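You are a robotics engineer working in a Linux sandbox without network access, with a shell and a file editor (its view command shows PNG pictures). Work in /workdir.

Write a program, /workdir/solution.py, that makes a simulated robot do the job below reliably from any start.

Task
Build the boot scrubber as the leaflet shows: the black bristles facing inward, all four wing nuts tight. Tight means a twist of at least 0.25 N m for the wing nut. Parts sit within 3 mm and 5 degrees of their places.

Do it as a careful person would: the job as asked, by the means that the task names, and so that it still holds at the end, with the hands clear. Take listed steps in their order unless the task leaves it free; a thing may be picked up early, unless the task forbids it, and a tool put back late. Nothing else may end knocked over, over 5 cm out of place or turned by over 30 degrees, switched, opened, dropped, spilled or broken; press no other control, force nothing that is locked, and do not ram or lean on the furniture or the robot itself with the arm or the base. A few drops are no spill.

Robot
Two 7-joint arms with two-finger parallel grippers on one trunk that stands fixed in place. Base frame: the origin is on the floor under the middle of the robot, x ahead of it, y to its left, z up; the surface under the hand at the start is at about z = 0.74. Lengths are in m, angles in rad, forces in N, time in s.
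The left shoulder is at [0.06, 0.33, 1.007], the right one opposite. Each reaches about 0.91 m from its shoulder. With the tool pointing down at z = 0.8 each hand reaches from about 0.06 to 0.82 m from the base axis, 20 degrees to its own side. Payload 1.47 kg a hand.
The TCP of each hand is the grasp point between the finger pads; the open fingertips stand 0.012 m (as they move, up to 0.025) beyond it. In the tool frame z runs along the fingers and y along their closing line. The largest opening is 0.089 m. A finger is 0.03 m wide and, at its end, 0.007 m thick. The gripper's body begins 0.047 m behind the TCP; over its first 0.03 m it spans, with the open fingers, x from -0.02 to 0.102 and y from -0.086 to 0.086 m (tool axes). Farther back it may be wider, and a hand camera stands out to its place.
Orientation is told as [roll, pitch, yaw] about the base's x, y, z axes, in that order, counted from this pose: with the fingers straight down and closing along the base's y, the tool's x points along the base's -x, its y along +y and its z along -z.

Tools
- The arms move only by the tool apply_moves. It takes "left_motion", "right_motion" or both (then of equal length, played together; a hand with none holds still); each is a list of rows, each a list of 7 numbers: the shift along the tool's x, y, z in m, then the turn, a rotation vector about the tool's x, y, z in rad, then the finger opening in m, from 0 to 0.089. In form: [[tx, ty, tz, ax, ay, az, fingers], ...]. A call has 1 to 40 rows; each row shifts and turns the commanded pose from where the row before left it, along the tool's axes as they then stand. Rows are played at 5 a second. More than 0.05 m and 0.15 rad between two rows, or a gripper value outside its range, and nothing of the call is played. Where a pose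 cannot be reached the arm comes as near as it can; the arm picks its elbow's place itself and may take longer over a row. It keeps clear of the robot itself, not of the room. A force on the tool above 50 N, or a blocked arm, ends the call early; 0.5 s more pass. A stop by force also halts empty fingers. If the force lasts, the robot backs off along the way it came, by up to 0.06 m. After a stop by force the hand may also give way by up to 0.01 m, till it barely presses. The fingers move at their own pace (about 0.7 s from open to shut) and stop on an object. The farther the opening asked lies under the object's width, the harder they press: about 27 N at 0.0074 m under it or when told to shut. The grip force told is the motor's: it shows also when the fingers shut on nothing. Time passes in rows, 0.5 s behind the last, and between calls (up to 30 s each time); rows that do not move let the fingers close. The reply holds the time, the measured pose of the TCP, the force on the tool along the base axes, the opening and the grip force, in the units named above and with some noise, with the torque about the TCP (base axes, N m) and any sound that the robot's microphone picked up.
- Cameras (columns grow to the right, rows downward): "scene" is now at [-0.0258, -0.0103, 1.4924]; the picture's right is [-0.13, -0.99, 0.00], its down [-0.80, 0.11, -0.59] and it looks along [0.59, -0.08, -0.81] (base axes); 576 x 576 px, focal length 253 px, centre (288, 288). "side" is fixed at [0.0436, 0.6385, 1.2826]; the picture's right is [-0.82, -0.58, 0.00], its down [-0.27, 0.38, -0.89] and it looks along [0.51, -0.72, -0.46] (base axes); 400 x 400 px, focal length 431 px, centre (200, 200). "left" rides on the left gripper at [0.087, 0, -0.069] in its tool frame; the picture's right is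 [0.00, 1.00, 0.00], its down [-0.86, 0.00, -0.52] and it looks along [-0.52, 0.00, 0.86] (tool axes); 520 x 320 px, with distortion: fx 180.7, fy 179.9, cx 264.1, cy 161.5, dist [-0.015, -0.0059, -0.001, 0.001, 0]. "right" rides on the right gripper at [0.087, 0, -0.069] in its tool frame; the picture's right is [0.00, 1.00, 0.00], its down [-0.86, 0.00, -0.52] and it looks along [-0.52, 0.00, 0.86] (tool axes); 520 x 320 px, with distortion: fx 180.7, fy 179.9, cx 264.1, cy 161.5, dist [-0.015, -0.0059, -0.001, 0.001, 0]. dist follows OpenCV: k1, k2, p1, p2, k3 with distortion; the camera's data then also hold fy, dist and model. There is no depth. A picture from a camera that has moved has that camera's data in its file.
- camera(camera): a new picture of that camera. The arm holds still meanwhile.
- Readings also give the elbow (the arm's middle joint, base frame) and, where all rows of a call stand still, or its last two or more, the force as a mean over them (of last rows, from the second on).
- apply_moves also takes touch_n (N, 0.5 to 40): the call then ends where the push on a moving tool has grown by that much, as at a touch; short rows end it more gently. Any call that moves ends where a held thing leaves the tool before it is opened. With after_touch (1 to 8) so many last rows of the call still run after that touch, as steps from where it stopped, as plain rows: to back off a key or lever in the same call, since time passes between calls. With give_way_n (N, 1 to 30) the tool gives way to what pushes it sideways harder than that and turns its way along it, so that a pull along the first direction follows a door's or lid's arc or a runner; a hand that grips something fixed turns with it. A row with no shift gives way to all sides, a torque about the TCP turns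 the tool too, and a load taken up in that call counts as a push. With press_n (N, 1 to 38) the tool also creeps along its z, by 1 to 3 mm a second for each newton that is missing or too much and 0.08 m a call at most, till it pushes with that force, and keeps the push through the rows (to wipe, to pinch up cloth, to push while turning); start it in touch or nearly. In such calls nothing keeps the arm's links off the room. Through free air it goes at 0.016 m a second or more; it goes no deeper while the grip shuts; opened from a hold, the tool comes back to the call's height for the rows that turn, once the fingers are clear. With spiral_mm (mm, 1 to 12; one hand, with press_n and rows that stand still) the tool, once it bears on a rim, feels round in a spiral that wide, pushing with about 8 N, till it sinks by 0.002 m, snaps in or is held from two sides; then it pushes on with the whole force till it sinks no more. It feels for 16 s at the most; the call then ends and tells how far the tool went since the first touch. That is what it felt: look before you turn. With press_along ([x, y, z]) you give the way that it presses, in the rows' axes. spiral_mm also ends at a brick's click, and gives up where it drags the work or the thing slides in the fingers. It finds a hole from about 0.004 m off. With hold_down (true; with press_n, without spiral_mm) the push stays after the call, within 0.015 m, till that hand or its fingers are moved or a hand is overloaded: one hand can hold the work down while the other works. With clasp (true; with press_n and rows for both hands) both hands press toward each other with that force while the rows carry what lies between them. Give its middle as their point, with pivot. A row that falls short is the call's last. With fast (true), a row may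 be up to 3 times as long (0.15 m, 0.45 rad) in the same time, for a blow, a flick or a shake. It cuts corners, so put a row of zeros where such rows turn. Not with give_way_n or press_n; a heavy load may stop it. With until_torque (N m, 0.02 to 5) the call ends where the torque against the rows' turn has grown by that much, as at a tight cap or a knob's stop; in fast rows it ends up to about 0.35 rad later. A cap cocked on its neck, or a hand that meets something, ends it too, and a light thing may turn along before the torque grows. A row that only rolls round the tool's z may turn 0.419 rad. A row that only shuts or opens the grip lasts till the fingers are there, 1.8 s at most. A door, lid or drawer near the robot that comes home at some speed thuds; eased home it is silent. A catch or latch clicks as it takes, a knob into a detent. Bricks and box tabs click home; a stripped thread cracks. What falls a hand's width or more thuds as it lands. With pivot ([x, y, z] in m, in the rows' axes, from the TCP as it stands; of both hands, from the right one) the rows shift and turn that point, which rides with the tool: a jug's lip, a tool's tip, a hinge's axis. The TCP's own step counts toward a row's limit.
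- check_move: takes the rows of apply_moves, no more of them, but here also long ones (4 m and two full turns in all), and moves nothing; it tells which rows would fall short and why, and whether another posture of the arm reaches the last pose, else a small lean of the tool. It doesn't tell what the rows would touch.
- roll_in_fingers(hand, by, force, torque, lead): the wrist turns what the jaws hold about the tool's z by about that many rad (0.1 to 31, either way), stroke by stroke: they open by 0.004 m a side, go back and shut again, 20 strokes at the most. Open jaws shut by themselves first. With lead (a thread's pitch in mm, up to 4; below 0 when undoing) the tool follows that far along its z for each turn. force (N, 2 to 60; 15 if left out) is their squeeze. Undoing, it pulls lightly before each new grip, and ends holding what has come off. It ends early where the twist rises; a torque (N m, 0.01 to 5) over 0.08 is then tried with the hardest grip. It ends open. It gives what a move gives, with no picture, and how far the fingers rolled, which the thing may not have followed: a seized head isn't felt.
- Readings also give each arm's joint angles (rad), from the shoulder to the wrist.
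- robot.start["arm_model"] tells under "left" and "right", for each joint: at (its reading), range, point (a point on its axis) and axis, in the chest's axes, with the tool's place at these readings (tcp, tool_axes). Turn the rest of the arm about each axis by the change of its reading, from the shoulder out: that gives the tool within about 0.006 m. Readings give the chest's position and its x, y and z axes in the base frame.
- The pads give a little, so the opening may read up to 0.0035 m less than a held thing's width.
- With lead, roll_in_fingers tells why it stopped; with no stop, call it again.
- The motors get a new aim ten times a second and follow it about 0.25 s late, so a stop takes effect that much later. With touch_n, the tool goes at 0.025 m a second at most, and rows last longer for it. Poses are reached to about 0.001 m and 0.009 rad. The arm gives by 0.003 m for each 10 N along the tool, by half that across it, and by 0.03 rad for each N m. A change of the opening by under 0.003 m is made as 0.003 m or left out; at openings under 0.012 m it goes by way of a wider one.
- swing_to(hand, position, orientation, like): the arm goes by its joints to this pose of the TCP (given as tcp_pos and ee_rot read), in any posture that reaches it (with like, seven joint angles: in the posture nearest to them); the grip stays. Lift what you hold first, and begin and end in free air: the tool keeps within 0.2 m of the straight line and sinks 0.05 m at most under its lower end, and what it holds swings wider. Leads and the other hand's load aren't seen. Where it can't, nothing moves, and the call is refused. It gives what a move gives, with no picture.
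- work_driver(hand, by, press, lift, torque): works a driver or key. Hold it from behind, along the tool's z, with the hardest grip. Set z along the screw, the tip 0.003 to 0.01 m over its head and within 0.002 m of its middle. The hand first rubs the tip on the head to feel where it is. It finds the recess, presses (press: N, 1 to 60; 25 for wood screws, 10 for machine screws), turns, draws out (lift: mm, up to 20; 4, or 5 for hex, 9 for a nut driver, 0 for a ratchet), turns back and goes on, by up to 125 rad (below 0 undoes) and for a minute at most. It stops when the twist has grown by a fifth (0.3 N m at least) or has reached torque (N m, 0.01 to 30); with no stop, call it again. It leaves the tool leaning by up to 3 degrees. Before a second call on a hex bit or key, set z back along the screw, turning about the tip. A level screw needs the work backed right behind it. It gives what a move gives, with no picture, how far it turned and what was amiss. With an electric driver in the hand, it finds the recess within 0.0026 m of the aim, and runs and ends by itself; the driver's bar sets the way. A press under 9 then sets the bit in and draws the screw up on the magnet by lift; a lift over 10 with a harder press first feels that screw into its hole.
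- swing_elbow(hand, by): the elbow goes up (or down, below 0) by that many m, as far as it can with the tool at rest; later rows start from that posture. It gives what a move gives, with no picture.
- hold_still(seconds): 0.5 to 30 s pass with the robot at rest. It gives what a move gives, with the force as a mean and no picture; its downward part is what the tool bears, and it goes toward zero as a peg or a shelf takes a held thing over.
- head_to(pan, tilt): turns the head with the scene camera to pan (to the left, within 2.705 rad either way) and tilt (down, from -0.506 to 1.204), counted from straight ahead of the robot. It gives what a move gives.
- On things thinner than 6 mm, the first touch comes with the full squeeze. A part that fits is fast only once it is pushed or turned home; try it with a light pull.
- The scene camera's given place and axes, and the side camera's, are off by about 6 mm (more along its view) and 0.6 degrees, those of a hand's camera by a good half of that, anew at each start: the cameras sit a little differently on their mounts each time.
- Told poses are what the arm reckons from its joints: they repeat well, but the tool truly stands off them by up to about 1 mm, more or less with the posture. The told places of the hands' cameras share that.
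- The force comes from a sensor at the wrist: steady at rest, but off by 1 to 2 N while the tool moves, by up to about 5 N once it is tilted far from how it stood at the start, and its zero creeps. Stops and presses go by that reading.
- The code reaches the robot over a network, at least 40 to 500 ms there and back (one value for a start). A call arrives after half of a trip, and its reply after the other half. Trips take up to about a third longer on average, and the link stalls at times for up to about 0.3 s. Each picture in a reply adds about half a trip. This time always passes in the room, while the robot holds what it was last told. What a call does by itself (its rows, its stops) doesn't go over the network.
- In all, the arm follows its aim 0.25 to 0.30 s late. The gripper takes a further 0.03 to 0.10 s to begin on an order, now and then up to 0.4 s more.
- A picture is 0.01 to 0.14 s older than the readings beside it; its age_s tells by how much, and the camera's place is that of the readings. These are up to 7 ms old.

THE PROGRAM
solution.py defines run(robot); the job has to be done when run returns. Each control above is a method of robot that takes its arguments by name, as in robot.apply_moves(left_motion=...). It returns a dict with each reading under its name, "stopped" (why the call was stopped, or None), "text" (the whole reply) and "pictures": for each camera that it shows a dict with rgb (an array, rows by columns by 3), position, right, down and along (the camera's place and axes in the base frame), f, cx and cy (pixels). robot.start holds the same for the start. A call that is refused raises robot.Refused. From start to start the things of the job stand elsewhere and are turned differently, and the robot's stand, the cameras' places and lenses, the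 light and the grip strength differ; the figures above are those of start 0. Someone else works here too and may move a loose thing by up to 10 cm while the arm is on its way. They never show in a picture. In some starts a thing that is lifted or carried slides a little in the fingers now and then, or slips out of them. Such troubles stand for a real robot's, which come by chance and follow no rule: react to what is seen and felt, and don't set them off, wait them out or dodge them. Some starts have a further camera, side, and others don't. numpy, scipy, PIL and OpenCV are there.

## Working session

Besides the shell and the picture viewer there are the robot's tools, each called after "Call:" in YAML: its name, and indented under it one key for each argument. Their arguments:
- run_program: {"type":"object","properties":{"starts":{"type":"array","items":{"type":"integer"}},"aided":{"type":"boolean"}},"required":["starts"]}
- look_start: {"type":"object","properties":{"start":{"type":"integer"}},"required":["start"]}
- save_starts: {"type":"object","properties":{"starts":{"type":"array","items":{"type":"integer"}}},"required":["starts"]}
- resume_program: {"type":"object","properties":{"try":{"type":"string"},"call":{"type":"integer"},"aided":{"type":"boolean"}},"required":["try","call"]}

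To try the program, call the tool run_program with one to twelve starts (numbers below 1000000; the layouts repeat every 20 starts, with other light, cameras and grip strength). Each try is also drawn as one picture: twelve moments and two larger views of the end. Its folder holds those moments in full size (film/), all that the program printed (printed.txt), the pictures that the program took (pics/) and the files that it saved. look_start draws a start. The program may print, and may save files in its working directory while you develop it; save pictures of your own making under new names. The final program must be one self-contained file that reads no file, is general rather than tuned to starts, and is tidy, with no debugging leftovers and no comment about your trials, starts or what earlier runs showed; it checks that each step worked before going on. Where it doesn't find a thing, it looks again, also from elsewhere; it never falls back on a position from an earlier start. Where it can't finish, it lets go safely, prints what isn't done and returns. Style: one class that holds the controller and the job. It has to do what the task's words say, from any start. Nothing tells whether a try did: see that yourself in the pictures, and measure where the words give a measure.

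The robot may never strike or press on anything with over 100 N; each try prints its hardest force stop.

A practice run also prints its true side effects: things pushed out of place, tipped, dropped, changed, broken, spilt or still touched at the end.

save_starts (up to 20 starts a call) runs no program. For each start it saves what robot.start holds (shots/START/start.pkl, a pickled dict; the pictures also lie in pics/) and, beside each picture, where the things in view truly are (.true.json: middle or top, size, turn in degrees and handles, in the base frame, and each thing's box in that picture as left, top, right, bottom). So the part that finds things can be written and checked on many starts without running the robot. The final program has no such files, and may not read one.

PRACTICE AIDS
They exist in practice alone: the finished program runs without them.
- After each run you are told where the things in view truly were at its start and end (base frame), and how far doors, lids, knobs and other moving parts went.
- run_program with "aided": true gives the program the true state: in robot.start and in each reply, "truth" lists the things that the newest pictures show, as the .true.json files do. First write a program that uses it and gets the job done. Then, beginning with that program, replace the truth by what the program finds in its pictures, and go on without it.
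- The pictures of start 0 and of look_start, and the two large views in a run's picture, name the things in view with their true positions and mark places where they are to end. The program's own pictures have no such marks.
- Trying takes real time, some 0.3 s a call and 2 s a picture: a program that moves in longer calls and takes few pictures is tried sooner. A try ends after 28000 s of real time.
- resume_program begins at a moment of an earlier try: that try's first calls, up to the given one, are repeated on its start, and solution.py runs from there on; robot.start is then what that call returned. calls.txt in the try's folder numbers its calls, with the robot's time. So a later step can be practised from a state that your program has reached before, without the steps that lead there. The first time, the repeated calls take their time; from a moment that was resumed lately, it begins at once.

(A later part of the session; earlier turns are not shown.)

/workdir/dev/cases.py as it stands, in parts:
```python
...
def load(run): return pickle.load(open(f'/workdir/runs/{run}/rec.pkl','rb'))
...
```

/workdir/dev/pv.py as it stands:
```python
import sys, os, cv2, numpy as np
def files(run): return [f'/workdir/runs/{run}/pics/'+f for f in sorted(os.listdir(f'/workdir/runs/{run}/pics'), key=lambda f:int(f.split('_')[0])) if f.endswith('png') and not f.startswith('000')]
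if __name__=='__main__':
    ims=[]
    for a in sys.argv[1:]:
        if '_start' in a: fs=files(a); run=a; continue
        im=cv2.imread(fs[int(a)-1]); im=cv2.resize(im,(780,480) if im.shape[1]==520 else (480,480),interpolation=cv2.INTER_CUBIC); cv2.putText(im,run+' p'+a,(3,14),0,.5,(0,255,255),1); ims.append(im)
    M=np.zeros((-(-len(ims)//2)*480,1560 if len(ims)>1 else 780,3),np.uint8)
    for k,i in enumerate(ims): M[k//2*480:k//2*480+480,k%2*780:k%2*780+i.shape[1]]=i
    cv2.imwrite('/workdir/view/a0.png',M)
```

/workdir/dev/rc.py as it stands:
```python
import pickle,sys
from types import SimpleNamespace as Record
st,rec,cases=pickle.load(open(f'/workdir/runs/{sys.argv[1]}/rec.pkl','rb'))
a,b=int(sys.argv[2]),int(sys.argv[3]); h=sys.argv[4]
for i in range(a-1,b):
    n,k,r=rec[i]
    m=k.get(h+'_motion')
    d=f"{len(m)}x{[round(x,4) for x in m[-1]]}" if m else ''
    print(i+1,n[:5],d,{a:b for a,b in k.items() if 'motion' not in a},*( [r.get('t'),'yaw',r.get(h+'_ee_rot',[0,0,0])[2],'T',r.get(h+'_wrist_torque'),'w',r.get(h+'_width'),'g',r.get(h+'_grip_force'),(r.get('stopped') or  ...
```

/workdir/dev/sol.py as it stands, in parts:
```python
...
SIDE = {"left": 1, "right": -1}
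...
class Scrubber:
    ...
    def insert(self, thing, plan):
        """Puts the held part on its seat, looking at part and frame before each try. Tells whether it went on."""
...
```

```bash
cd /workdir; python dev/rc.py 015_start58 157 168 right | cut -c1-330; python - <<'E'
import sys; sys.path.insert(0,'/workdir/dev')
from cases import *
st,rec,cs=load('015_start58')
for n in (157,158,160,162,163,164,168,197,198,199,200,201,202,203):
    r=rec[n-1][2]
    if 'right_joint angles' in r: print(n,rec[n-1][0],r['right_tcp_pos'],r['right_ee_rot'],r['right_joint angles'],r['right_elbow'],r['stopped'])
print(st['arm_model']['right'])
print(rec[161][2]['text'])
E
```

```text
157 apply  {} 357.2 yaw 3.002 T [0.04, -0.18, -0.11] w 0.0439 g 28.2 
158 apply 15x[0.0, 0.0, 0.0, 0.0, 0.0, 0.0, 0.0] {} 359.9 yaw 3.117 T [0.07, -0.15, 0.0] w 0.0439 g 27.4 
159 camer  {'camera': 'right'} None yaw 0 T None w None g None 
160 apply 15x[0.0, 0.0, 0.0, 0.0, 0.0, 0.0, 0.0] {'touch_n': 5} 362.0 yaw 3.123 T [0.09, -0.15, 0.0] w 0.0439 g 27.4 
161 camer  {'camera': 'right'} None yaw 0 T None w None g None 
162 apply 6x[0.0, 0.0, 0.0, 0.0, 0.0, 0.0, 0.0] {} 363.2 yaw 3.123 T [0.05, -0.2, -0.01] w 0.0439 g 27.6 
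163 apply 40x[0.0, 0.0001, 0.001, 0.0, 0.0, 0.0, 0.0] {'touch_n': 4} 371.9 yaw 3.123 T [0.08, -0.15, 0.0] w 0.0439 g 27.9 
164 apply 40x[0.0, 0.0001, 0.001, 0.0, 0.0, 0.0, 0.0] {'touch_n': 4} 377.4 yaw 3.123 T [0.09, -0.21, 0.0] w 0.0439 g 28.0 stopped in row 24 (right hand): the force on the tool change
165 apply 27x[0.0, 0.0, 0.0, 0.0, 0.0, 0.0, 0.0] {'touch_n': 15} 383.4 yaw 3.117 T [0.11, -0.12, -0.01] w 0.0439 g 27.4 
166 apply 21x[0.0, 0.0, 0.0, 0.0, 0.0, 0.0, 0.0] {'touch_n': 4} 385.0 yaw 3.116 T [0.09, -0.12, 0.0] w 0.0439 g 27.6 stopped in row 4 (right hand): the force on the tool changed
167 apply 2x[0.0, 0.0, 0.0, 0.0, 0.0, 0.0, 0.0] {} 386.1 yaw 3.117 T [0.06, -0.19, 0.0] w 0.0439 g 27.9 
168 camer  {'camera': 'right'} None yaw 0 T None w None g None 
157 apply_moves [0.5169, -0.0372, 0.9564] [-0.78, -0.127, 3.002] [2.135, -0.813, -1.614, 2.182, -0.164, 0.564, 0.665] [0.219, -0.483, 1.207] None
158 apply_moves [0.588, 0.0604, 0.8924] [-0.086, -0.007, 3.117] [3.058, -1.14, -1.801, 1.243, -1.045, 1.435, 1.114] [0.3349, -0.302, 1.118] None
160 apply_moves [0.5895, 0.062, 0.8791] [-0.065, -0.002, 3.123] [3.061, -1.309, -1.606, 1.215, -1.286, 1.571, 1.157] [0.347, -0.3002, 1.0809] None
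162 apply_moves [0.5902, 0.0617, 0.8767] [-0.065, -0.002, 3.123] [3.058, -1.311, -1.609, 1.22, -1.286, 1.566, 1.157] [0.3469, -0.3009, 1.0799] None
163 apply_moves [0.5899, 0.0603, 0.8358] [-0.065, -0.002, 3.123] [3.039, -1.36, -1.651, 1.265, -1.319, 1.501, 1.171] [0.3511, -0.307, 1.0641] None
164 apply_moves [0.5905, 0.0597, 0.8168] [-0.065, 0.0, 3.123] [3.033, -1.381, -1.674, 1.281, -1.335, 1.47, 1.176] [0.3529, -0.3091, 1.057] stopped in row 24 (right hand): the force on the tool changed by as much as was asked; the commanded pose now lies on the row's line, as far along as the tool got
197 apply_moves [0.591, 0.0622, 0.8228] [-0.052, 0.003, 3.14] [3.051, -1.466, -1.546, 1.253, -1.459, 1.576, 1.168] [0.3549, -0.304, 1.0389] None
198 apply_moves [0.5918, 0.0608, 0.8473] [-0.054, 0.003, 3.14] [3.054, -1.41, -1.552, 1.236, -1.407, 1.59, 1.157] [0.3529, -0.3031, 1.055] None
199 apply_moves [0.6132, -0.0095, 0.8401] [-0.044, -0.002, 3.14] [2.876, -1.408, -1.557, 1.349, -1.393, 1.581, 1.093] [0.353, -0.3549, 1.0549] None
200 apply_moves [0.6173, -0.0256, 0.8382] [-0.044, -0.002, 3.138] [2.836, -1.405, -1.562, 1.375, -1.388, 1.574, 1.077] [0.351, -0.367, 1.0561] stopped in row 8 (right hand): the force on the tool changed by as much as was asked; the commanded pose now lies on the row's line, as far along as the tool got
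201 apply_moves [0.6175, -0.0254, 0.8381] [-0.044, -0.002, 3.14] [2.836, -1.405, -1.562, 1.375, -1.388, 1.573, 1.075] [0.351, -0.367, 1.0561] stopped in row 5 (right hand): the force on the tool changed by as much as was asked; the commanded pose now lies on the row's line, as far along as the tool got
202 apply_moves [0.6163, -0.0222, 0.8383] [-0.045, -0.002, -3.138] [2.841, -1.405, -1.562, 1.374, -1.388, 1.571, 1.075] [0.352, -0.3651, 1.0561] None
203 apply_moves [0.6178, -0.0263, 0.8646] [-0.043, -0.002, 3.14] [2.843, -1.367, -1.539, 1.351, -1.354, 1.606, 1.066] [0.3491, -0.364, 1.068] None
{'at': [1.07181, -0.52063, -0.40457, 2.0642, -0.19792, 1.5619, -2.42461], 'range': [[-3.05433, 3.05433], [-2.02458, 2.05949], [-3.05433, 3.05433], [-0.05236, 3.15905], [-3.05433, 3.05433], [-1.65806, 3.10669], [-3.05433, 3.05433]], 'point': [[0.06, -0.33, 0.0], [0.06, -0.33, 0.0], [-0.0098, -0.458, 0.2542], [0.0284, -0.4311, 0.2782], [0.2969, -0.2169, 0.3514], [0.2969, -0.2169, 0.3514], [0.3542, -0.1669, 0.2545]], 'axis': [[0.0, 0.0, 1.0], [-0.878, 0.4786, 0.0], [-0.2381, -0.4368, 0.8675], [-0.6437, 0.7398, 0.1958], [0.7533, 0.6576, -0.0081], [-0.6577, 0.7533, -0.0009], [0.0011, -0.0002, -1.0]], 'slides': [False, False, False, False, False, False, False], 'tcp': [0.3544, -0.167, 0.1047], 'tool_axes': [[-1.0, -0.0007, -0.0011], [-0.0007, 1.0, -0.0002], [0.0011, -0.0002, -1.0]]}
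t: 363.2
left_tcp_pos: [0.2411, 0.4806, 1.0497]
left_ee_rot: [-0.007, -0.002, 1.597]
left_force: [0.3, 0.4, 0.1]
left_wrist_torque: [-0.07, 0.04, 0.0]
left_width: 0.0598
left_grip_force: 0.1
left_joint angles: [1.532, -1.826, -0.407, 2.286, -0.784, 2.559, -0.597]
left_elbow: [0.0701, 0.626, 0.9799]
right_tcp_pos: [0.5902, 0.0617, 0.8767]
right_ee_rot: [-0.065, -0.002, 3.123]
right_force: [-0.9, -0
```

```bash
cd /workdir; for r in "79 85 left" "91 99 left" "106 115 left" "211 215 right" "221 229 right" "240 250 right" "278 282 right" "291 295 left" "303 307 right"; do echo == $r; python dev/rc.py 015_start58 $r | grep -v camer | sed 's/yaw [-0-9.]* T \[[^]]*\]//; s/stopped in/ST/' | cut -c1-170; done; python dev/pv.py 015_start58 25 26 50 51
```

```text
== 79 85 left
79 apply 18x[0.0, 0.0, 0.0, 0.0, 0.0, 0.0, 0.0713] {} 181.1  w 0.0698 g 0.0 
81 apply 2x[0.0, 0.0, 0.0, 0.0, 0.0, 0.0, 0.0713] {'touch_n': 6} 182.7  w 0.0698 g 0.1 
82 apply 8x[0.0, 0.0, 0.0, 0.0, 0.0, 0.0, 0.0713] {'touch_n': 6} 185.5  w 0.0698 g 0.1 
83 apply 1x[0, 0, 0, 0, 0, 0, 0.0] {} 187.2  w 0.0526 g 27.3 
84 apply 1x[0, 0, 0, 0, 0, 0, 0.0713] {} 188.2  w 0.0716 g 0.0 
85 apply 7x[0.0, 0.0, 0.0, 0.0, 0.0, 0.0, 0.0713] {} 190.3  w 0.0716 g 0.0 
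== 91 99 left
91 apply 17x[0.0, 0.0, 0.0, 0.0, 0.0, 0.0, 0.0825] {} 207.5  w 0.0828 g 0.1 
93 apply 2x[0.0, 0.0, 0.0, 0.0, 0.0, 0.0, 0.0825] {'touch_n': 6} 209.1  w 0.0828 g 0.0 
94 apply 8x[0.0, 0.0, 0.0, 0.0, 0.0, 0.0, 0.0825] {'touch_n': 6} 211.9  w 0.0832 g 1.4 
95 apply 2x[0.0, 0.0, 0.0, 0.0, 0.0, 0.0, 0.0825] {} 213.0  w 0.0839 g 4.4 
96 apply 2x[0.0, 0.0, 0.0, 0.0, 0.0, 0.0, 0.0825] {} 214.1  w 0.085 g 5.4 
97 apply 1x[0, 0, 0, 0, 0, 0, 0.0] {} 215.9  w 0.0526 g 27.6 
98 apply 1x[0, 0, 0, 0, 0, 0, 0.0825] {} 217.6  w 0.0824 g 0.1 
99 apply 7x[0.0, 0.0, 0.0, 0.0, 0.0, 0.0, 0.0825] {} 219.7  w 0.0824 g 0.0 
== 106 115 left
106 apply 18x[0.0, 0.0, 0.0, 0.0, 0.0, 0.0, 0.0798] {} 237.2  w 0.0796 g 0.0 
108 apply 2x[0.0, 0.0, 0.0, 0.0, 0.0, 0.0, 0.0798] {'touch_n': 6} 238.8  w 0.0792 g 0.0 
109 apply 2x[0.0, 0.0, 0.0, 0.0, 0.0, 0.0, 0.0798] {} 239.9  w 0.0796 g 0.1 
110 apply 8x[0.0, 0.0, 0.0, 0.0, 0.0, 0.0, 0.0798] {'touch_n': 6} 242.7  w 0.0799 g 1.2 
111 apply 2x[0.0, 0.0, 0.0, 0.0, 0.0, 0.0, 0.0798] {} 243.8  w 0.0803 g 2.3 
112 apply 2x[0.0, 0.0, 0.0, 0.0, 0.0, 0.0, 0.0798] {} 244.8  w 0.0814 g 4.2 
113 apply 1x[0, 0, 0, 0, 0, 0, 0.0] {} 246.7  w 0.0518 g 28.1 
114 apply 1x[0, 0, 0, 0, 0, 0, 0.0798] {} 248.4  w 0.0796 g 0.0 
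115 apply 7x[0.0, 0.0, 0.0, 0.0, 0.0, 0.0, 0.0798] {} 250.5  w 0.0799 g 0.1 
== 211 215 right
211 apply 27x[0.0, 0.0, 0.0, 0.0, 0.0, 0.0, 0.054] {} 484.1  w 0.0544 g 0.0 
213 apply 3x[0.0, 0.0, 0.0, 0.0, 0.0, 0.0, 0.054] {'touch_n': 6} 485.8  w 0.0544 g 0.1 
214 apply 9x[0.0, 0.0, 0.0, 0.0, 0.0, 0.0, 0.054] {'touch_n': 6} 488.4  w 0.0544 g 0.1 ST row 7 (right hand): the force on the tool changed
215 apply 5x[0.0, 0.0, 0.0, 0.0, 0.0, 0.0, 0.054] {} 490.1  w 0.0544 g 0.0 
== 221 229 right
221 apply 25x[0.0, 0.0, 0.0, 0.0, 0.0, 0.0, 0.0827] {} 508.0  w 0.0824 g 0.0 
223 apply 4x[0.0, 0.0, 0.0, 0.0, 0.0, 0.0, 0.0827] {'touch_n': 6} 509.4  w 0.0824 g 0.1 
224 apply 3x[0.0, 0.0, 0.0, 0.0, 0.0, 0.0, 0.0827] {} 510.3  w 0.0824 g 0.2 
225 apply 3x[0.0, 0.0, 0.0, 0.0, 0.0, 0.0, 0.0827] {} 511.2  w 0.0824 g 0.1 
226 apply 10x[0.0, 0.0, 0.0, 0.0, 0.0, 0.0, 0.0827] {'touch_n': 6} 514.5  w 0.0824 g 0.0 
227 apply 1x[0, 0, 0, 0, 0, 0, 0.0] {} 520.2  w 0.0511 g 27.7 
228 apply 1x[0, 0, 0, 0, 0, 0, 0.0827] {} 522.4  w 0.0828 g 0.6 
229 apply 7x[0.0, 0.0, 0.0, 0.0, 0.0, 0.0, 0.0827] {} 523.6  w 0.0824 g 0.0 
== 240 250 right
240 apply 5x[0.0, 0.0, 0.0, 0.0, 0.0, 0.0, 0.0831] {} 534.9  w 0.0828 g 0.1 
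242 apply 3x[0.0, 0.0, 0.0, 0.0, 0.0, 0.0, 0.0831] {'touch_n': 6} 536.0  w 0.0828 g 0.1 
243 apply 3x[0.0, 0.0, 0.0, 0.0, 0.0, 0.0, 0.0831] {} 536.9  w 0.0828 g 0.1 
244 apply 3x[0.0, 0.0, 0.0, 0.0, 0.0, 0.0, 0.0831] {} 537.8  w 0.0828 g 0.0 
245 apply 10x[0.0, 0.0, 0.0, 0.0, 0.0, 0.0, 0.0831] {'touch_n': 6} 541.2  w 0.0828 g 0.0 
246 apply 2x[0.0, 0.0, 0.0, 0.0, 0.0, 0.0, 0.0831] {} 542.3  w 0.0828 g 0.0 
247 apply 2x[0.0, 0.0, 0.0, 0.0, 0.0, 0.0, 0.0831] {} 543.4  w 0.0828 g 0.1 
248 apply 1x[0, 0, 0, 0, 0, 0, 0.0] {} 549.1  w 0.0511 g 27.7 
249 apply 1x[0, 0, 0, 0, 0, 0, 0.0831] {} 551.2  w 0.0835 g 0.4 
250 apply 7x[0.0, 0.0, 0.0, 0.0, 0.0, 0.0, 0.0831] {} 552.3  w 0.0832 g 0.1 
== 278 282 right
278 apply 12x[0.0, 0.0, 0.0, 0.0, 0.0, 0.0, 0.066] {} 586.6  w 0.0655 g 0.1 
280 apply 11x[0.0, 0.0, 0.0, 0.0, 0.0, 0.0, 0.066] {'touch_n': 6} 590.0  w 0.0655 g 0.0 
281 apply 7x[0.0, 0.0, 0.0, 0.0, 0.0, 0.0, 0.066] {'touch_n': 6} 592.3  w 0.0655 g 0.1 ST row 6 (right hand): the force on the tool changed
282 apply 4x[0.0, 0.0, 0.0, 0.0, 0.0, 0.0, 0.066] {} 593.8  w 0.0655 g 0.1 
== 291 295 left
291 apply 26x[0.0, 0.0, 0.0, 0.0, 0.0, 0.0, 0.066] {} 614.5  w 0.0662 g 0.0 
293 apply 2x[0.0, 0.0, 0.0, 0.0, 0.0, 0.0, 0.066] {'touch_n': 6} 616.1  w 0.0662 g 0.1 
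294 apply 8x[0.0, 0.0, 0.0, 0.0, 0.0, 0.0, 0.066] {'touch_n': 6} 618.6  w 0.0662 g 0.0 ST row 7 (left hand): the force on the tool changed 
295 apply 5x[0.0, 0.0, 0.0, 0.0, 0.0, 0.0, 0.066] {} 620.2  w 0.0662 g 0.2 
== 303 307 right
303 apply 26x[0.0, 0.0, 0.0, 0.0, 0.0, 0.0, 0.066] {} 640.6  w 0.0655 g 0.1 
305 apply 2x[0.0, 0.0, 0.0, 0.0, 0.0, 0.0, 0.066] {'touch_n': 6} 642.2  w 0.0655 g 0.1 
306 apply 7x[0.0, 0.0, 0.0, 0.0, 0.0, 0.0, 0.066] {'touch_n': 6} 644.3  w 0.0655 g 0.0 ST row 5 (right hand): the force on the tool changed
307 apply 4x[0.0, 0.0, 0.0, 0.0, 0.0, 0.0, 0.066] {} 645.8  w 0.0655 g 0.2 
```

View /workdir/view/a0.png

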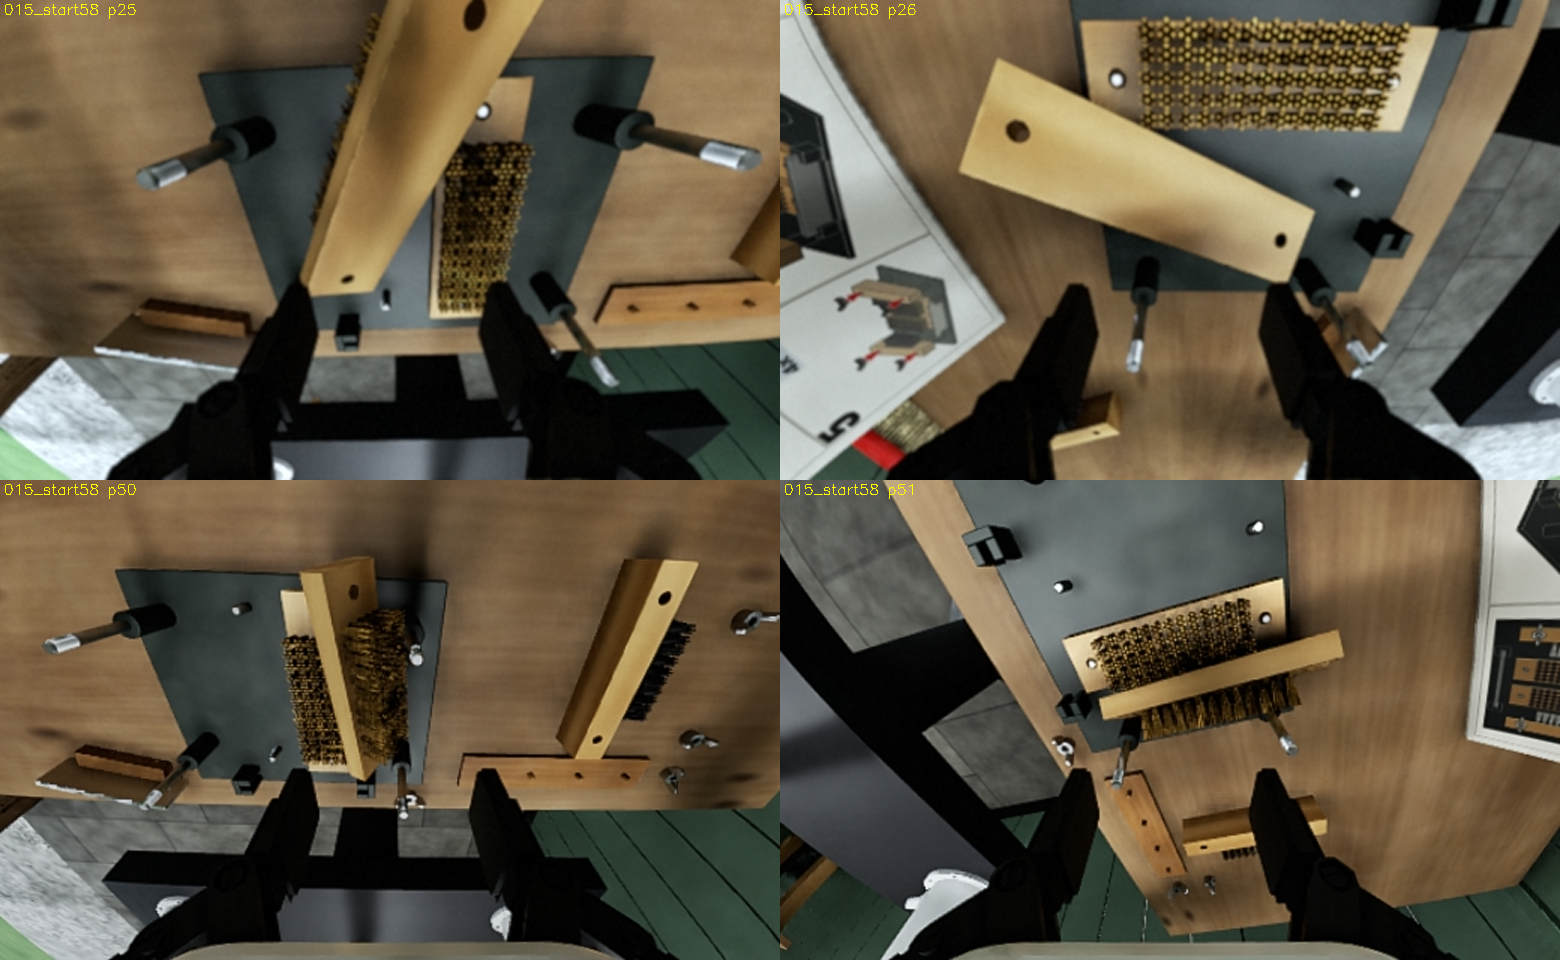

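```bash
cd /workdir; python - <<'E'
import sys; sys.path.insert(0,'/workdir/dev')
from cases import *
st,rec,cs=load('015_start58')
for n in (158,197,198,199,200):
    name,k,r=rec[n-1]
    rows=np.array(k['right_motion']); print(n,len(rows),rows[:,:6].sum(0),{a:b for a,b in k.items() if 'motion' not in a},r['t'],r['stopped'],[q for q in r if q not in rec[160][2]])
print(rec[197][2].keys())
E
grep -n "" runs/015_start58/calls.txt | sed -n '196,206p' | cut -c1-300; awk '$1>=196 && $1<=204' runs/015_start58/log.txt | cut -c1-250
```

```text
158 15 [ 0.0728 -0.0751  0.1438 -0.7855  0.0672 -0.1874] {} 359.9 None ['t', 'left_tcp_pos', 'left_ee_rot', 'left_force', 'left_wrist_torque', 'left_width', 'left_grip_force', 'left_joint angles', 'left_elbow', 'right_tcp_pos', 'right_ee_rot', 'right_force', 'right_wrist_torque', 'right_width', 'right_grip_force', 'right_joint angles', 'right_elbow', 'right hand out of reach, approached as far as the arm can', "right joints allow a turn about the tool's z of", 'chest position', 'chest axes', 'head pan, tilt']
197 2 [ 0.     -0.0004 -0.007  -0.     -0.     -0.    ] {} 450.0 None ['t', 'left_tcp_pos', 'left_ee_rot', 'left_force', 'left_wrist_torque', 'left_width', 'left_grip_force', 'left_joint angles', 'left_elbow', 'right_tcp_pos', 'right_ee_rot', 'right_force', 'right_wrist_torque', 'right_width', 'right_grip_force', 'right_joint angles', 'right_elbow', "right joints allow a turn about the tool's z of", 'chest position', 'chest axes', 'head pan, tilt']
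198 36 [ 0.1498  0.4808 -0.0096 -0.052  -0.003  -0.0015] {} 452.0 None ['t', 'left_tcp_pos', 'left_ee_rot', 'left_force', 'left_wrist_torque', 'left_width', 'left_grip_force', 'left_joint angles', 'left_elbow', 'right_tcp_pos', 'right_ee_rot', 'right_force', 'right_wrist_torque', 'right_width', 'right_grip_force', 'right_joint angles', 'right_elbow', 'right hand out of reach, approached as far as the arm can', "right joints allow a turn about the tool's z of", 'chest position', 'chest axes', 'head pan, tilt']
199 40 [ 0.0215  0.0706  0.0039 -0.0078 -0.0004 -0.0002] {'touch_n': 4} 460.7 None ['t', 'left_tcp_pos', 'left_ee_rot', 'left_force', 'left_wrist_torque', 'left_width', 'left_grip_force', 'left_joint angles', 'left_elbow', 'right_tcp_pos', 'right_ee_rot', 'right_force', 'right_wrist_torque', 'right_width', 'right_grip_force', 'right_joint angles', 'right_elbow', "right joints allow a turn about the tool's z of", 'chest position', 'chest axes', 'head pan, tilt']
200 40 [ 0.0521  0.1707  0.0116 -0.0189 -0.0011 -0.0005] {'touch_n': 4} 462.9 stopped in row 8 (right hand): the force on the tool changed by as much as was asked; the commanded pose now lies on the row's line, as far along as the tool got ['t', 'left_tcp_pos', 'left_ee_rot', 'left_force', 'left_wrist_torque', 'left_width', 'left_grip_force', 'left_joint angles', 'left_elbow', 'right_tcp_pos', 'right_ee_rot', 'right_force', 'right_wrist_torque', 'right_width', 'right_grip_force', 'right_joint angles', 'right_elbow', "right joints allow a turn about the tool's z of", 'chest position', 'chest axes', 'head pan, tilt', 'stopped in row 8 (right hand)']
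dict_keys(['stopped', 'text', 't', 'left_tcp_pos', 'left_ee_rot', 'left_force', 'left_wrist_torque', 'left_width', 'left_grip_force', 'left_joint angles', 'left_elbow', 'right_tcp_pos', 'right_ee_rot', 'right_force', 'right_wrist_torque', 'right_width', 'right_grip_force', 'right_joint angles', 'right_elbow', 'right hand out of reach, approached as far as the arm can', "right joints allow a turn about the tool's z of", 'chest position', 'chest axes', 'head pan, tilt', 'truth', 'pictures'])
196:196 449.0 s apply_moves
197:197 450.0 s apply_moves
198:198 452.0 s apply_moves
199:199 460.7 s apply_moves
200:200 462.9 s apply_moves
201:201 464.7 s apply_moves
202:202 465.8 s apply_moves
203:203 468.2 s apply_moves
204:204 469.9 s apply_moves
205:205 470.1 s camera
206:206 474.3 s apply_moves
 196 p 49    449     STOP stopped in row 4 (right hand): the force on the tool changed by as much as was asked; the commanded pose now lies on the row's line, as far along as t {'touch_n': 4}
 196 p 49    449       play 22 {'touch_n': 4} z0.8162 w0.0439 F [-0.8, -0.4, 0.5] T [0.12, -0.24, 0.01] tw3.76
 196 p 49    449    lower = 0.0192  cpu0.0
 197 p 49    450   insert = False  sole brush<0.5520 0.0648 0.7781 y-0.5 t2.8> hold<0.0388 0.0000 -0.0450 y-179.9 t0.1> cpu0.9
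 198 p 49    452    carry_to = True  sole brush<0.5531 0.0633 0.8022 y-0.0 t3.0> hold<0.0388 0.0000 -0.0450 y-179.9 t0.1> cpu0.1
 200 p 49    463    STOP stopped in row 8 (right hand): the force on the tool changed by as much as was asked; the commanded pose now lies on the row's line, as far along as t {'touch_n': 4}
 200 p 49    463      play 162 {'touch_n': 4} z0.8382 w0.0439 F [-0.9, -0.2, 0.0] T [0.03, -0.2, 0.01] tw3.63
 201 p 49    465    STOP stopped in row 5 (right hand): the force on the tool changed by as much as was asked; the commanded pose now lies on the row's line, as far along as t {'touch_n': 4}
 201 p 49    465      play 58 {'touch_n': 4} z0.8381 w0.0439 F [-0.8, -0.2, -0.1] T [0.04, -0.16, 0.01] tw3.63
 203 p 49    468   set_down = None  sole brush<0.5786 -0.0234 0.7932 y-0.0 t2.5> cpu0.1
```

```bash
cd /workdir; python - <<'E'
import sys,glob,os; sys.path.insert(0,'/workdir/dev')
from cases import *
import collections
keys=collections.Counter()
for p in ('012','013','014','015'):
  for run in sorted(glob.glob(f'runs/{p}_start*')):
    run=os.path.basename(run); st,rec,cs=load(run); tot=0
    for n,(name,k,r) in enumerate(rec,1):
        if not isinstance(r,dict): continue
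        for q in r:
            if name!='check_move': keys[q[:60]]+=1
            if 'out of reach' in q and name=='apply_moves':
                h=q.split()[0]; tot+=1
                if tot<5:
                    p_=np.array(r[h+'_tcp_pos']); print(run,n,h,len(k[h+'_motion']),'tcp',p_,'r%.3f'%np.hypot(p_[0]-.06,p_[1]-.33*SIDE[h]),'j',np.round(r[h+'_joint angles'],2),'ez',r[h+'_elbow'][2],str(r[q])[:110])
    if tot: print('   ',run,tot)
print([k for k in keys if not k.startswith(('left_','right_','stopped in'))])
E
```

```text
012_start0 707 right 3 tcp [0.6471 0.0074 0.8149] r0.677 j [ 3.06 -1.46 -1.57  1.08 -1.48  1.61  0.93] ez 1.0381 row 2 (row 2: joint 1 at its end (1 is at the shoulder); short by 0.012 m and 0.017 rad)
012_start0 711 right 7 tcp [ 0.656  -0.0015  0.8144] r0.681 j [ 3.06 -1.44 -1.62  1.05 -1.44  1.59  0.74] ez 1.042 row 3 (row 3: joint 1 at its end (1 is at the shoulder); short by 0.002 m and 0.052 rad)
012_start0 713 right 4 tcp [ 0.6599 -0.005   0.8005] r0.682 j [ 3.06 -1.48 -1.59  1.03 -1.49  1.6   0.63] ez 1.031 row 2 (row 2: joint 1 at its end (1 is at the shoulder); short by 0.005 m and 0.035 rad)
012_start0 715 right 2 tcp [ 0.6643 -0.007   0.7897] r0.685 j [ 3.05 -1.5  -1.6   1.04 -1.5   1.57  0.55] ez 1.026 row 1 (row 1: joint 1 at its end (1 is at the shoulder); short by 0.003 m and 0.017 rad)
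    012_start0 7
012_start2 760 right 40 tcp [ 0.5618 -0.0348  0.9059] r0.582 j [ 3.06 -1.28 -1.54  1.12 -1.27  2.01  0.8 ] ez 1.0929 row 33 (row 33: joint 1 at its end (1 is at the shoulder); short by 0.003 m and 0.07 rad)
    012_start2 1
014_start40 114 left 7 tcp [0.586  0.4393 0.8476] r0.537 j [ 2.91 -1.4  -2.02  0.36 -1.27  2.36 -1.81] ez 1.0341 row 5 (row 5: the arm is stretched; short by 0.013 m and 0.0 rad)
014_start40 300 right 7 tcp [ 0.6498 -0.4577  0.8363] r0.603 j [ 2.37 -1.63 -1.95  0.42 -0.05  1.92 -0.32] ez 0.9702 row 2 (row 2: the arm is stretched; short by 0.009 m and 0.0 rad)
    014_start40 2
014_start43 116 right 33 tcp [0.2709 0.3336 0.8687] r0.696 j [ 1.52  1.03 -0.58  0.85  0.51  1.37 -2.49] ez 1.119 row 30 (row 30: the arm would meet the other arm; short by 0.008 m and 0.017 rad)
014_start43 220 left 7 tcp [0.5293 0.4056 0.8471] r0.475 j [ 2.52 -1.58 -1.96  0.41 -0.29  2.43  2.52] ez 0.9841 row 4 (row 4: the arm is stretched; short by 0.008 m and 0.0 rad)
    014_start43 2
014_start48 220 left 7 tcp [0.5701 0.4513 0.8502] r0.524 j [ 2.39 -1.67 -1.57  0.36 -0.48  2.29 -0.38] ez 0.978 row 5 (row 5: the arm is stretched; short by 0.008 m and 0.0 rad)
    014_start48 1
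015_start41 517 right 27 tcp [ 0.6798 -0.0542  0.9248] r0.678 j [ 3.07 -1.27 -1.6   0.87 -1.32  1.75  1.52] ez 1.0929 row 22 (row 22: joint 1 at its end (1 is at the shoulder); short by 0.003 m and 0.052 rad)
    015_start41 1
015_start51 7 left 14 tcp [ 0.6094 -0.0032  0.9767] r0.643 j [ 3.06 -1.14 -1.59  1.04 -1.18  1.77 -1.16] ez 1.129 row 12 (row 12: joint 1 at its end (1 is at the shoulder); short by 0.008 m and 0.052 rad)
015_start51 76 right 27 tcp [0.6233 0.0443 0.9527] r0.676 j [ 3.06 -1.19 -1.58  1.19 -1.39  1.62  1.15] ez 1.1158 row 20 (row 20: joint 1 at its end (1 is at the shoulder); short by 0.01 m and 0.0 rad)
015_start51 84 right 7 tcp [0.6214 0.0323 0.874 ] r0.668 j [ 3.06 -1.31 -1.63  1.17 -1.35  1.6   1.31] ez 1.081 row 5 (row 5: joint 1 at its end (1 is at the shoulder); short by 0.01 m and 0.052 rad)
015_start51 86 right 22 tcp [0.6191 0.0333 0.8755] r0.667 j [ 3.05 -1.32 -1.6   1.17 -1.38  1.62  1.15] ez 1.0767 row 6 (row 6: joint 1 at its end (1 is at the shoulder); short by 0.003 m and 0.087 rad)
    015_start51 7
015_start55 492 left 20 tcp [ 0.4545 -0.1092  0.885 ] r0.590 j [ 3.06 -1.18 -1.62  1.56 -1.18  1.53  0.74] ez 1.116 row 11 (row 11: joint 1 at its end (1 is at the shoulder); short by 0.031 m and 0.052 rad)
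015_start55 494 left 18 tcp [ 0.4556 -0.1095  0.885 ] r0.591 j [ 3.06 -1.18 -1.62  1.55 -1.18  1.53  0.73] ez 1.116 row 2 (row 2: joint 1 at its end (1 is at the shoulder); short by 0.005 m and 0.035 rad)
    015_start55 2
015_start58 158 right 15 tcp [0.588  0.0604 0.8924] r0.657 j [ 3.06 -1.14 -1.8   1.24 -1.04  1.44  1.11] ez 1.118 row 10 (row 10: joint 1 at its end (1 is at the shoulder); short by 0.006 m and 0.035 rad)
015_start58 160 right 15 tcp [0.5895 0.062  0.8791] r0.659 j [ 3.06 -1.31 -1.61  1.22 -1.29  1.57  1.16] ez 1.0809 row 5 (row 5: joint 1 at its end (1 is at the shoulder); short by 0.006 m and 0.017 rad)
015_start58 162 right 6 tcp [0.5902 0.0617 0.8767] r0.659 j [ 3.06 -1.31 -1.61  1.22 -1.29  1.57  1.16] ez 1.0799 row 1 (row 1: joint 1 at its end (1 is at the shoulder); short by 0.003 m and 0.0 rad)
015_start58 169 right 3 tcp [0.5916 0.062  0.823 ] r0.661 j [ 3.06 -1.42 -1.6   1.24 -1.4   1.54  1.17] ez 1.049 row 1 (row 1: joint 1 at its end (1 is at the shoulder); short by 0.004 m and 0.017 rad)
    015_start58 38
['stopped', 'text', 't', "right joints allow a turn about the tool's z of", 'chest position', 'chest axes', 'head pan, tilt', 'truth', 'pictures', "left joints allow a turn about the tool's z of", 'taken', 'right hand out of reach, approached as far as the arm can', 'heard', 'the right forearm leant on something, up to 52 N', 'hardest press of base, trunk or arm so far', 'stops so far', 'the right forearm leant on something, up to 34 N', 'the right forearm leant on something, up to 40 N', 'left hand out of reach, approached as far as the arm can', 'the right forearm leant on something, up to 16 N', 'the right forearm leant on something, up to 9 N', 'the right forearm leant on something, up to 13 N', 'the right forearm leant on something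, up to 12 N', 'the right forearm leant on something, up to 18 N', 'the right forearm leant on something, up to 14 N', 'the right forearm leant on something, up to 15 N', 'the right forearm leant on something, up to 17 N', 'the right forearm leant on something, up to 27 N', 'the right forearm leant on something, up to 23 N', 'the right forearm leant on something, up to 19 N', 'the right forearm leant on something, up to 21 N', 'the right forearm leant on something, up to 20 N', 'the right forearm leant on something, up to 11 N', 'the right forearm leant on something, up to 10 N', 'the right forearm leant on something, up to 36 N', 'the right forearm leant on something, up to 62 N', 'the right forearm leant on something, up to 8 N']
```

```bash
cd /workdir; python - <<'E'
import sys,glob,os; sys.path.insert(0,'/workdir/dev')
from cases import *
for run in sorted(glob.glob(f'runs/0*_start*')):
    run=os.path.basename(run)
    try: d=load(run); rec=d[1]
    except Exception: continue
    tot=0
    for n,(name,k,r) in enumerate(rec,1):
        if not isinstance(r,dict): continue
        for q in r:
            if 'leant' in q:
                h=q.split()[1]; tot+=1
                if tot<7 and h in SIDE:
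                    print(run,n,name,q[4:],'|',str(r[q])[:80],'tcp',r[h+'_tcp_pos'],r[h+'_ee_rot'],'j',np.round(r[h+'_joint angles'],2),'el',r[h+'_elbow'],r.get('hardest press of base, trunk or arm so far'))
    if tot: print('   ',run,tot)
E
```

```text
013_start10 27 apply_moves right forearm leant on something, up to 52 N |  tcp [0.2882, -0.4211, 1.0399] [0.01, -0.019, -2.0] j [ 1.48 -1.66 -0.59  2.35 -0.83  2.29 -0.21] el [0.0632, -0.627, 1.0249] 52 N
013_start10 28 head_to right forearm leant on something, up to 34 N |  tcp [0.2879, -0.4207, 1.0396] [0.01, -0.019, -2.0] j [ 1.48 -1.66 -0.59  2.36 -0.83  2.29 -0.21] el [0.0632, -0.627, 1.0249] 52 N
013_start10 30 apply_moves right forearm leant on something, up to 40 N |  tcp [0.2873, -0.1705, 0.8146] [0.002, 0.002, -0.981] j [ 1.94 -1.62 -1.35  2.77 -1.38  1.69 -0.59] el [0.2119, -0.5858, 1.0048] 52 N
    013_start10 3
015_start50 27 apply_moves right forearm leant on something, up to 16 N |  tcp [0.2923, -0.4119, 1.0396] [0.004, 0.007, -2.096] j [ 1.54 -1.68 -0.58  2.35 -0.83  2.3  -0.07] el [0.079, -0.627, 1.018] None
015_start50 28 head_to right forearm leant on something, up to 9 N |  tcp [0.2923, -0.412, 1.0395] [0.003, 0.005, -2.098] j [ 1.54 -1.68 -0.58  2.35 -0.83  2.3  -0.07] el [0.079, -0.627, 1.018] None
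015_start50 30 apply_moves right forearm leant on something, up to 13 N |  tcp [0.2922, -0.4117, 1.0393] [0.002, 0.007, -2.099] j [ 1.53 -1.68 -0.58  2.35 -0.83  2.3  -0.06] el [0.0777, -0.6269, 1.018] None
015_start50 32 apply_moves right forearm leant on something, up to 12 N |  tcp [0.2922, -0.4117, 1.0393] [0.002, 0.007, -2.099] j [ 1.53 -1.68 -0.58  2.35 -0.83  2.3  -0.06] el [0.0777, -0.6269, 1.018] None
015_start50 34 apply_moves right forearm leant on something, up to 18 N |  tcp [0.2922, -0.4117, 1.0393] [0.002, 0.007, -2.099] j [ 1.53 -1.68 -0.58  2.35 -0.83  2.3  -0.06] el [0.0777, -0.6269, 1.018] None
015_start50 37 apply_moves right forearm leant on something, up to 14 N |  tcp [0.2922, -0.4116, 1.0393] [0.002, 0.007, -2.099] j [ 1.53 -1.68 -0.58  2.35 -0.83  2.3  -0.06] el [0.0777, -0.6269, 1.018] None
    015_start50 259
```

```bash
cd /workdir; python - <<'E'
import sys,glob,os; sys.path.insert(0,'/workdir/dev')
from cases import *
for run in ('015_start50','015_start44'):
    st,rec,cs=load(run); last={h:None for h in SIDE}; print(run,[(st[h+'_joint angles'],st[h+'_elbow']) for h in SIDE])
    for n,(name,k,r) in enumerate(rec[:130],1):
        if not isinstance(r,dict) or name!='apply_moves': continue
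        h='left' if 'left_motion' in k else 'right'
        e=np.array(r[h+'_elbow'])
        if last[h] is None or np.linalg.norm(e-last[h])>0.05:
            print(n,h[0],np.round(r[h+'_tcp_pos'],2),'j',np.round(r[h+'_joint angles'],1),'el',e.round(2)); last[h]=e
print([ (k,r) for nm,k,r in rec if nm=='apply_moves'][5][1]["right joints allow a turn about the tool's z of"] if 0 else '')
E
python dev/pv.py 015_start50 1 12
```

```text
015_start50 [([1.477, -0.794, -0.749, 2.005, -0.518, 1.747, -2.344], [0.078, 0.5151, 1.2399]), ([0.819, -0.274, -0.159, 1.895, -0.044, 1.517, -2.471], [0.046, -0.3571, 1.303])]
1 l [0.24 0.48 1.05] j [ 0.5 -1.2 -0.6  2.4 -0.6  1.8 -1.4] el [-0.15  0.49  1.14]
2 r [ 0.24 -0.48  1.05] j [ 0.1 -1.  -0.4  2.5 -0.4  1.6 -1.8] el [-0.16 -0.37  1.21]
5 l [0.31 0.19 0.93] j [ 1.5 -1.  -0.8  2.7 -0.7  1.3 -2.1] el [0.08 0.55 1.21]
7 l [0.38 0.04 0.98] j [ 1.7 -0.2 -0.9  2.1 -0.2  1.2 -1.4] el [0.11 0.36 1.3 ]
11 l [0.32 0.1  0.91] j [ 1.2 -0.4 -0.4  2.6 -0.2  0.9  1.4] el [0.06 0.4  1.3 ]
13 l [0.37 0.22 0.99] j [ 0.7 -0.5 -0.3  2.4 -0.2  1.2  2.6] el [-0.01  0.41  1.28]
15 l [0.26 0.48 1.05] j [ 1.2 -1.7 -0.6  2.3 -0.8  2.3 -0.8] el [-0.01  0.62  1.03]
17 r [0.31 0.07 0.93] j [ 1.1  0.  -0.1  2.1  0.   1.  -2.7] el [ 0.09 -0.27  1.3 ]
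19 r [0.37 0.22 0.98] j [ 1.1  0.6 -0.1  1.2  0.1  1.4 -1.6] el [ 0.15 -0.14  1.22]
21 r [0.4  0.13 0.91] j [ 1.3  0.4 -0.5  1.7  0.2  1.1 -0.1] el [ 0.12 -0.18  1.25]
25 r [0.37 0.04 0.99] j [ 1.7  0.  -0.8  1.9  0.   1.2  2.4] el [ 0.09 -0.28  1.3 ]
27 r [ 0.29 -0.41  1.04] j [ 1.5 -1.7 -0.6  2.3 -0.8  2.3 -0.1] el [ 0.08 -0.63  1.02]
30 l [ 0.43 -0.02  0.87] j [ 2.8 -1.4 -1.4  1.9 -1.4  1.7 -1.6] el [0.35 0.39 1.06]
34 l [0.24 0.48 1.05] j [ 1.4 -1.8 -0.5  2.3 -0.8  2.5 -0.7] el [0.04 0.63 1.  ]
37 l [ 0.44 -0.06  0.82] j [ 2.9 -1.6 -1.4  1.8 -1.6  1.8 -1.6] el [0.36 0.36 1.  ]
43 l [0.24 0.48 1.05] j [ 1.6 -1.8 -0.4  2.3 -0.8  2.6 -0.6] el [0.08 0.63 0.98]
45 r [ 0.46 -0.11  0.82] j [ 2.3 -1.4 -1.5  2.2 -1.4  1.5  1.3] el [ 0.29 -0.51  1.07]
52 r [0.41 0.1  0.85] j [ 3.  -1.2 -1.6  1.7 -1.2  1.5  1.6] el [ 0.34 -0.32  1.1 ]
64 r [ 0.29 -0.42  1.03] j [ 1.7 -1.8 -0.5  2.3 -0.9  2.4 -0.5] el [ 0.12 -0.62  0.98]
65 l [0.43 0.35 0.87] j [ 1.6 -1.7 -1.2  2.4 -1.4  1.9 -1.4] el [0.13 0.62 1.  ]
79 l [0.4  0.16 0.85] j [ 2.  -1.3 -1.3  2.6 -1.4  1.5  1.4] el [0.22 0.57 1.09]
87 l [0.41 0.13 0.88] j [ 2.2 -1.3 -1.3  2.3 -1.2  1.6  1.3] el [0.26 0.53 1.1 ]
91 l [0.29 0.42 0.87] j [ 0.9 -1.7 -1.1  2.8 -1.2  1.8  0.2] el [-0.07  0.6   1.  ]
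93 l [0.28 0.46 0.87] j [ 0.7 -1.5 -1.1  2.8 -1.1  1.7  1.4] el [-0.13  0.56  1.05]
99 l [0.3  0.44 0.82] j [ 0.8 -1.3 -1.3  2.8 -1.3  1.4  2.1] el [-0.1   0.57  1.09]
104 l [0.3  0.13 0.88] j [ 1.7 -0.7 -1.   2.7 -0.7  1.   2.8] el [0.13 0.5  1.24]
109 l [0.3  0.13 0.81] j [ 1.8 -0.5 -1.2  2.8 -0.7  0.7  2.8] el [0.13 0.44 1.27]
115 l [0.29 0.16 0.87] j [ 1.7 -1.  -1.1  2.7 -0.9  1.2  1.6] el [0.15 0.56 1.18]
119 l [0.52 0.46 0.87] j [ 1.6 -1.1 -1.5  2.1 -1.2  1.4  0.4] el [0.11 0.59 1.13]
130 l [0.41 0.22 0.91] j [ 1.7 -1.  -1.2  2.4 -0.9  1.4  1.1] el [0.14 0.56 1.18]
015_start44 [([0.695, -0.33, -0.077, 2.028, -0.028, 1.44, -2.517], [0.028, 0.3621, 1.301]), ([1.323, -0.822, -0.667, 2.046, -0.482, 1.773, -2.416], [0.046, -0.5189, 1.2368])]
1 r [ 0.24 -0.48  1.05] j [ 0.5 -1.2 -0.6  2.4 -0.6  1.8 -1.5] el [-0.16 -0.47  1.15]
2 l [0.24 0.48 1.05] j [-0.  -1.  -0.4  2.5 -0.3  1.6 -1.8] el [-0.15  0.34  1.21]
5 l [0.35 0.07 0.93] j [ 0.9 -0.2 -0.2  2.4 -0.   1.  -2.7] el [0.06 0.35 1.3 ]
7 l [ 0.42 -0.08  0.98] j [ 0.9  0.2 -0.1  1.7  0.   1.2 -1.6] el [0.13 0.24 1.28]
11 l [ 0.36 -0.02  0.91] j [ 1.   0.  -0.2  2.2  0.   0.9  1.3] el [0.1  0.28 1.3 ]
13 l [0.41 0.1  0.99] j [ 0.9 -0.2 -0.3  2.2 -0.1  1.2  2.5] el [0.06 0.35 1.3 ]
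15 l [0.25 0.49 1.05] j [ 1.1 -1.6 -0.6  2.3 -0.8  2.3 -0.9] el [-0.04  0.61  1.04]
17 r [ 0.35 -0.04  0.93] j [ 1.8 -0.3 -1.   2.3 -0.3  1.  -2.5] el [ 0.11 -0.37  1.3 ]
19 r [0.42 0.11 0.98] j [ 1.6  0.5 -1.   1.6  0.4  1.3 -1.8] el [ 0.09 -0.16  1.25]
23 r [0.36 0.05 0.91] j [ 2.2  0.8 -1.6  2.   0.9  1.3  0.6] el [-0.02 -0.12  1.2 ]
31 r [ 0.5  -0.15  0.87] j [ 2.4 -0.3 -2.   2.1 -0.4  0.9 -2.1] el [ 0.18 -0.37  1.28]
33 r [ 0.45 -0.16  0.87] j [ 2.3  0.  -1.9  2.3  0.   0.8 -0.8] el [ 0.1 -0.3  1.3]
36 r [ 0.48 -0.17  0.82] j [ 2.6 -0.3 -2.3  2.3 -0.3  0.7  0.6] el [ 0.17 -0.35  1.28]
43 r [ 0.46 -0.01  0.85] j [ 2.9 -0.5 -2.1  2.  -0.6  0.9  1.1] el [ 0.23 -0.33  1.25]
49 r [ 0.45 -0.01  0.79] j [ 2.9 -0.7 -2.1  2.  -0.8  0.9  1.2] el [ 0.27 -0.34  1.22]
51 r [ 0.46 -0.04  0.88] j [ 2.6 -0.5 -1.9  2.1 -0.5  1.   1.2] el [ 0.21 -0.36  1.26]
53 r [ 0.43 -0.01  0.88] j [ 2.6 -0.8 -1.7  2.  -0.8  1.2 -0.2] el [ 0.26 -0.39  1.22]
55 r [ 0.24 -0.48  1.05] j [ 1.1 -1.6 -0.6  2.4 -0.8  2.2 -1. ] el [-0.06 -0.6   1.05]
56 l [0.44 0.26 0.87] j [ 1.9 -1.6 -1.2  2.3 -1.4  1.9 -1.4] el [0.2  0.59 1.01]
63 l [0.46 0.21 0.87] j [ 2.  -1.4 -1.3  2.3 -1.3  1.7  1.3] el [0.23 0.56 1.07]
71 l [0.51 0.22 0.78] j [ 2.1 -1.5 -1.5  2.1 -1.5  1.6  1.1] el [0.25 0.56 1.02]
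75 l [0.45 0.05 0.85] j [ 2.5 -1.4 -1.4  2.  -1.3  1.6  1.5] el [0.32 0.46 1.07]
87 l [0.24 0.48 1.05] j [ 1.4 -1.8 -0.5  2.3 -0.8  2.5 -0.7] el [0.04 0.63 0.99]
88 r [0.28 0.3  0.87] j [ 1.3  0.8 -0.1  1.2  0.1  1.2 -2.4] el [ 0.13 -0.09  1.17]
90 r [0.26 0.26 0.87] j [ 1.6  0.7 -0.4  1.5  0.3  1.1 -0.9] el [ 0.08 -0.11  1.21]
92 r [ 0.24 -0.48  1.05] j [ 0.8 -1.4 -0.6  2.4 -0.7  2.  -1.2] el [-0.12 -0.55  1.09]
95 r [0.29 0.28 0.83] j [ 1.5  0.8 -0.4  1.4  0.4  1.1 -0.6] el [ 0.1  -0.09  1.18]
103 r [0.35 0.02 0.88] j [ 1.5  0.1 -0.7  2.3  0.1  0.8 -0.8] el [ 0.09 -0.27  1.3 ]
108 r [0.34 0.02 0.81] j [ 1.5  0.2 -0.6  2.3  0.2  0.6 -0.9] el [ 0.1  -0.22  1.28]
116 r [ 0.41 -0.38  0.87] j [ 1.  -0.5 -1.1  2.6 -0.6  0.9  1.3] el [ 0.03 -0.46  1.27]
118 r [ 0.42 -0.33  0.87] j [ 1.3 -0.7 -1.2  2.5 -0.8  1.1  0.3] el [ 0.06 -0.51  1.24]
122 r [ 0.43 -0.36  0.81] j [ 1.5 -1.  -1.5  2.5 -1.1  1.1 -1. ] el [ 0.09 -0.57  1.18]
129 r [ 0.46 -0.07  0.91] j [ 2.5 -0.3 -1.9  2.1 -0.3  1.   0.8] el [ 0.16 -0.34  1.29]
```

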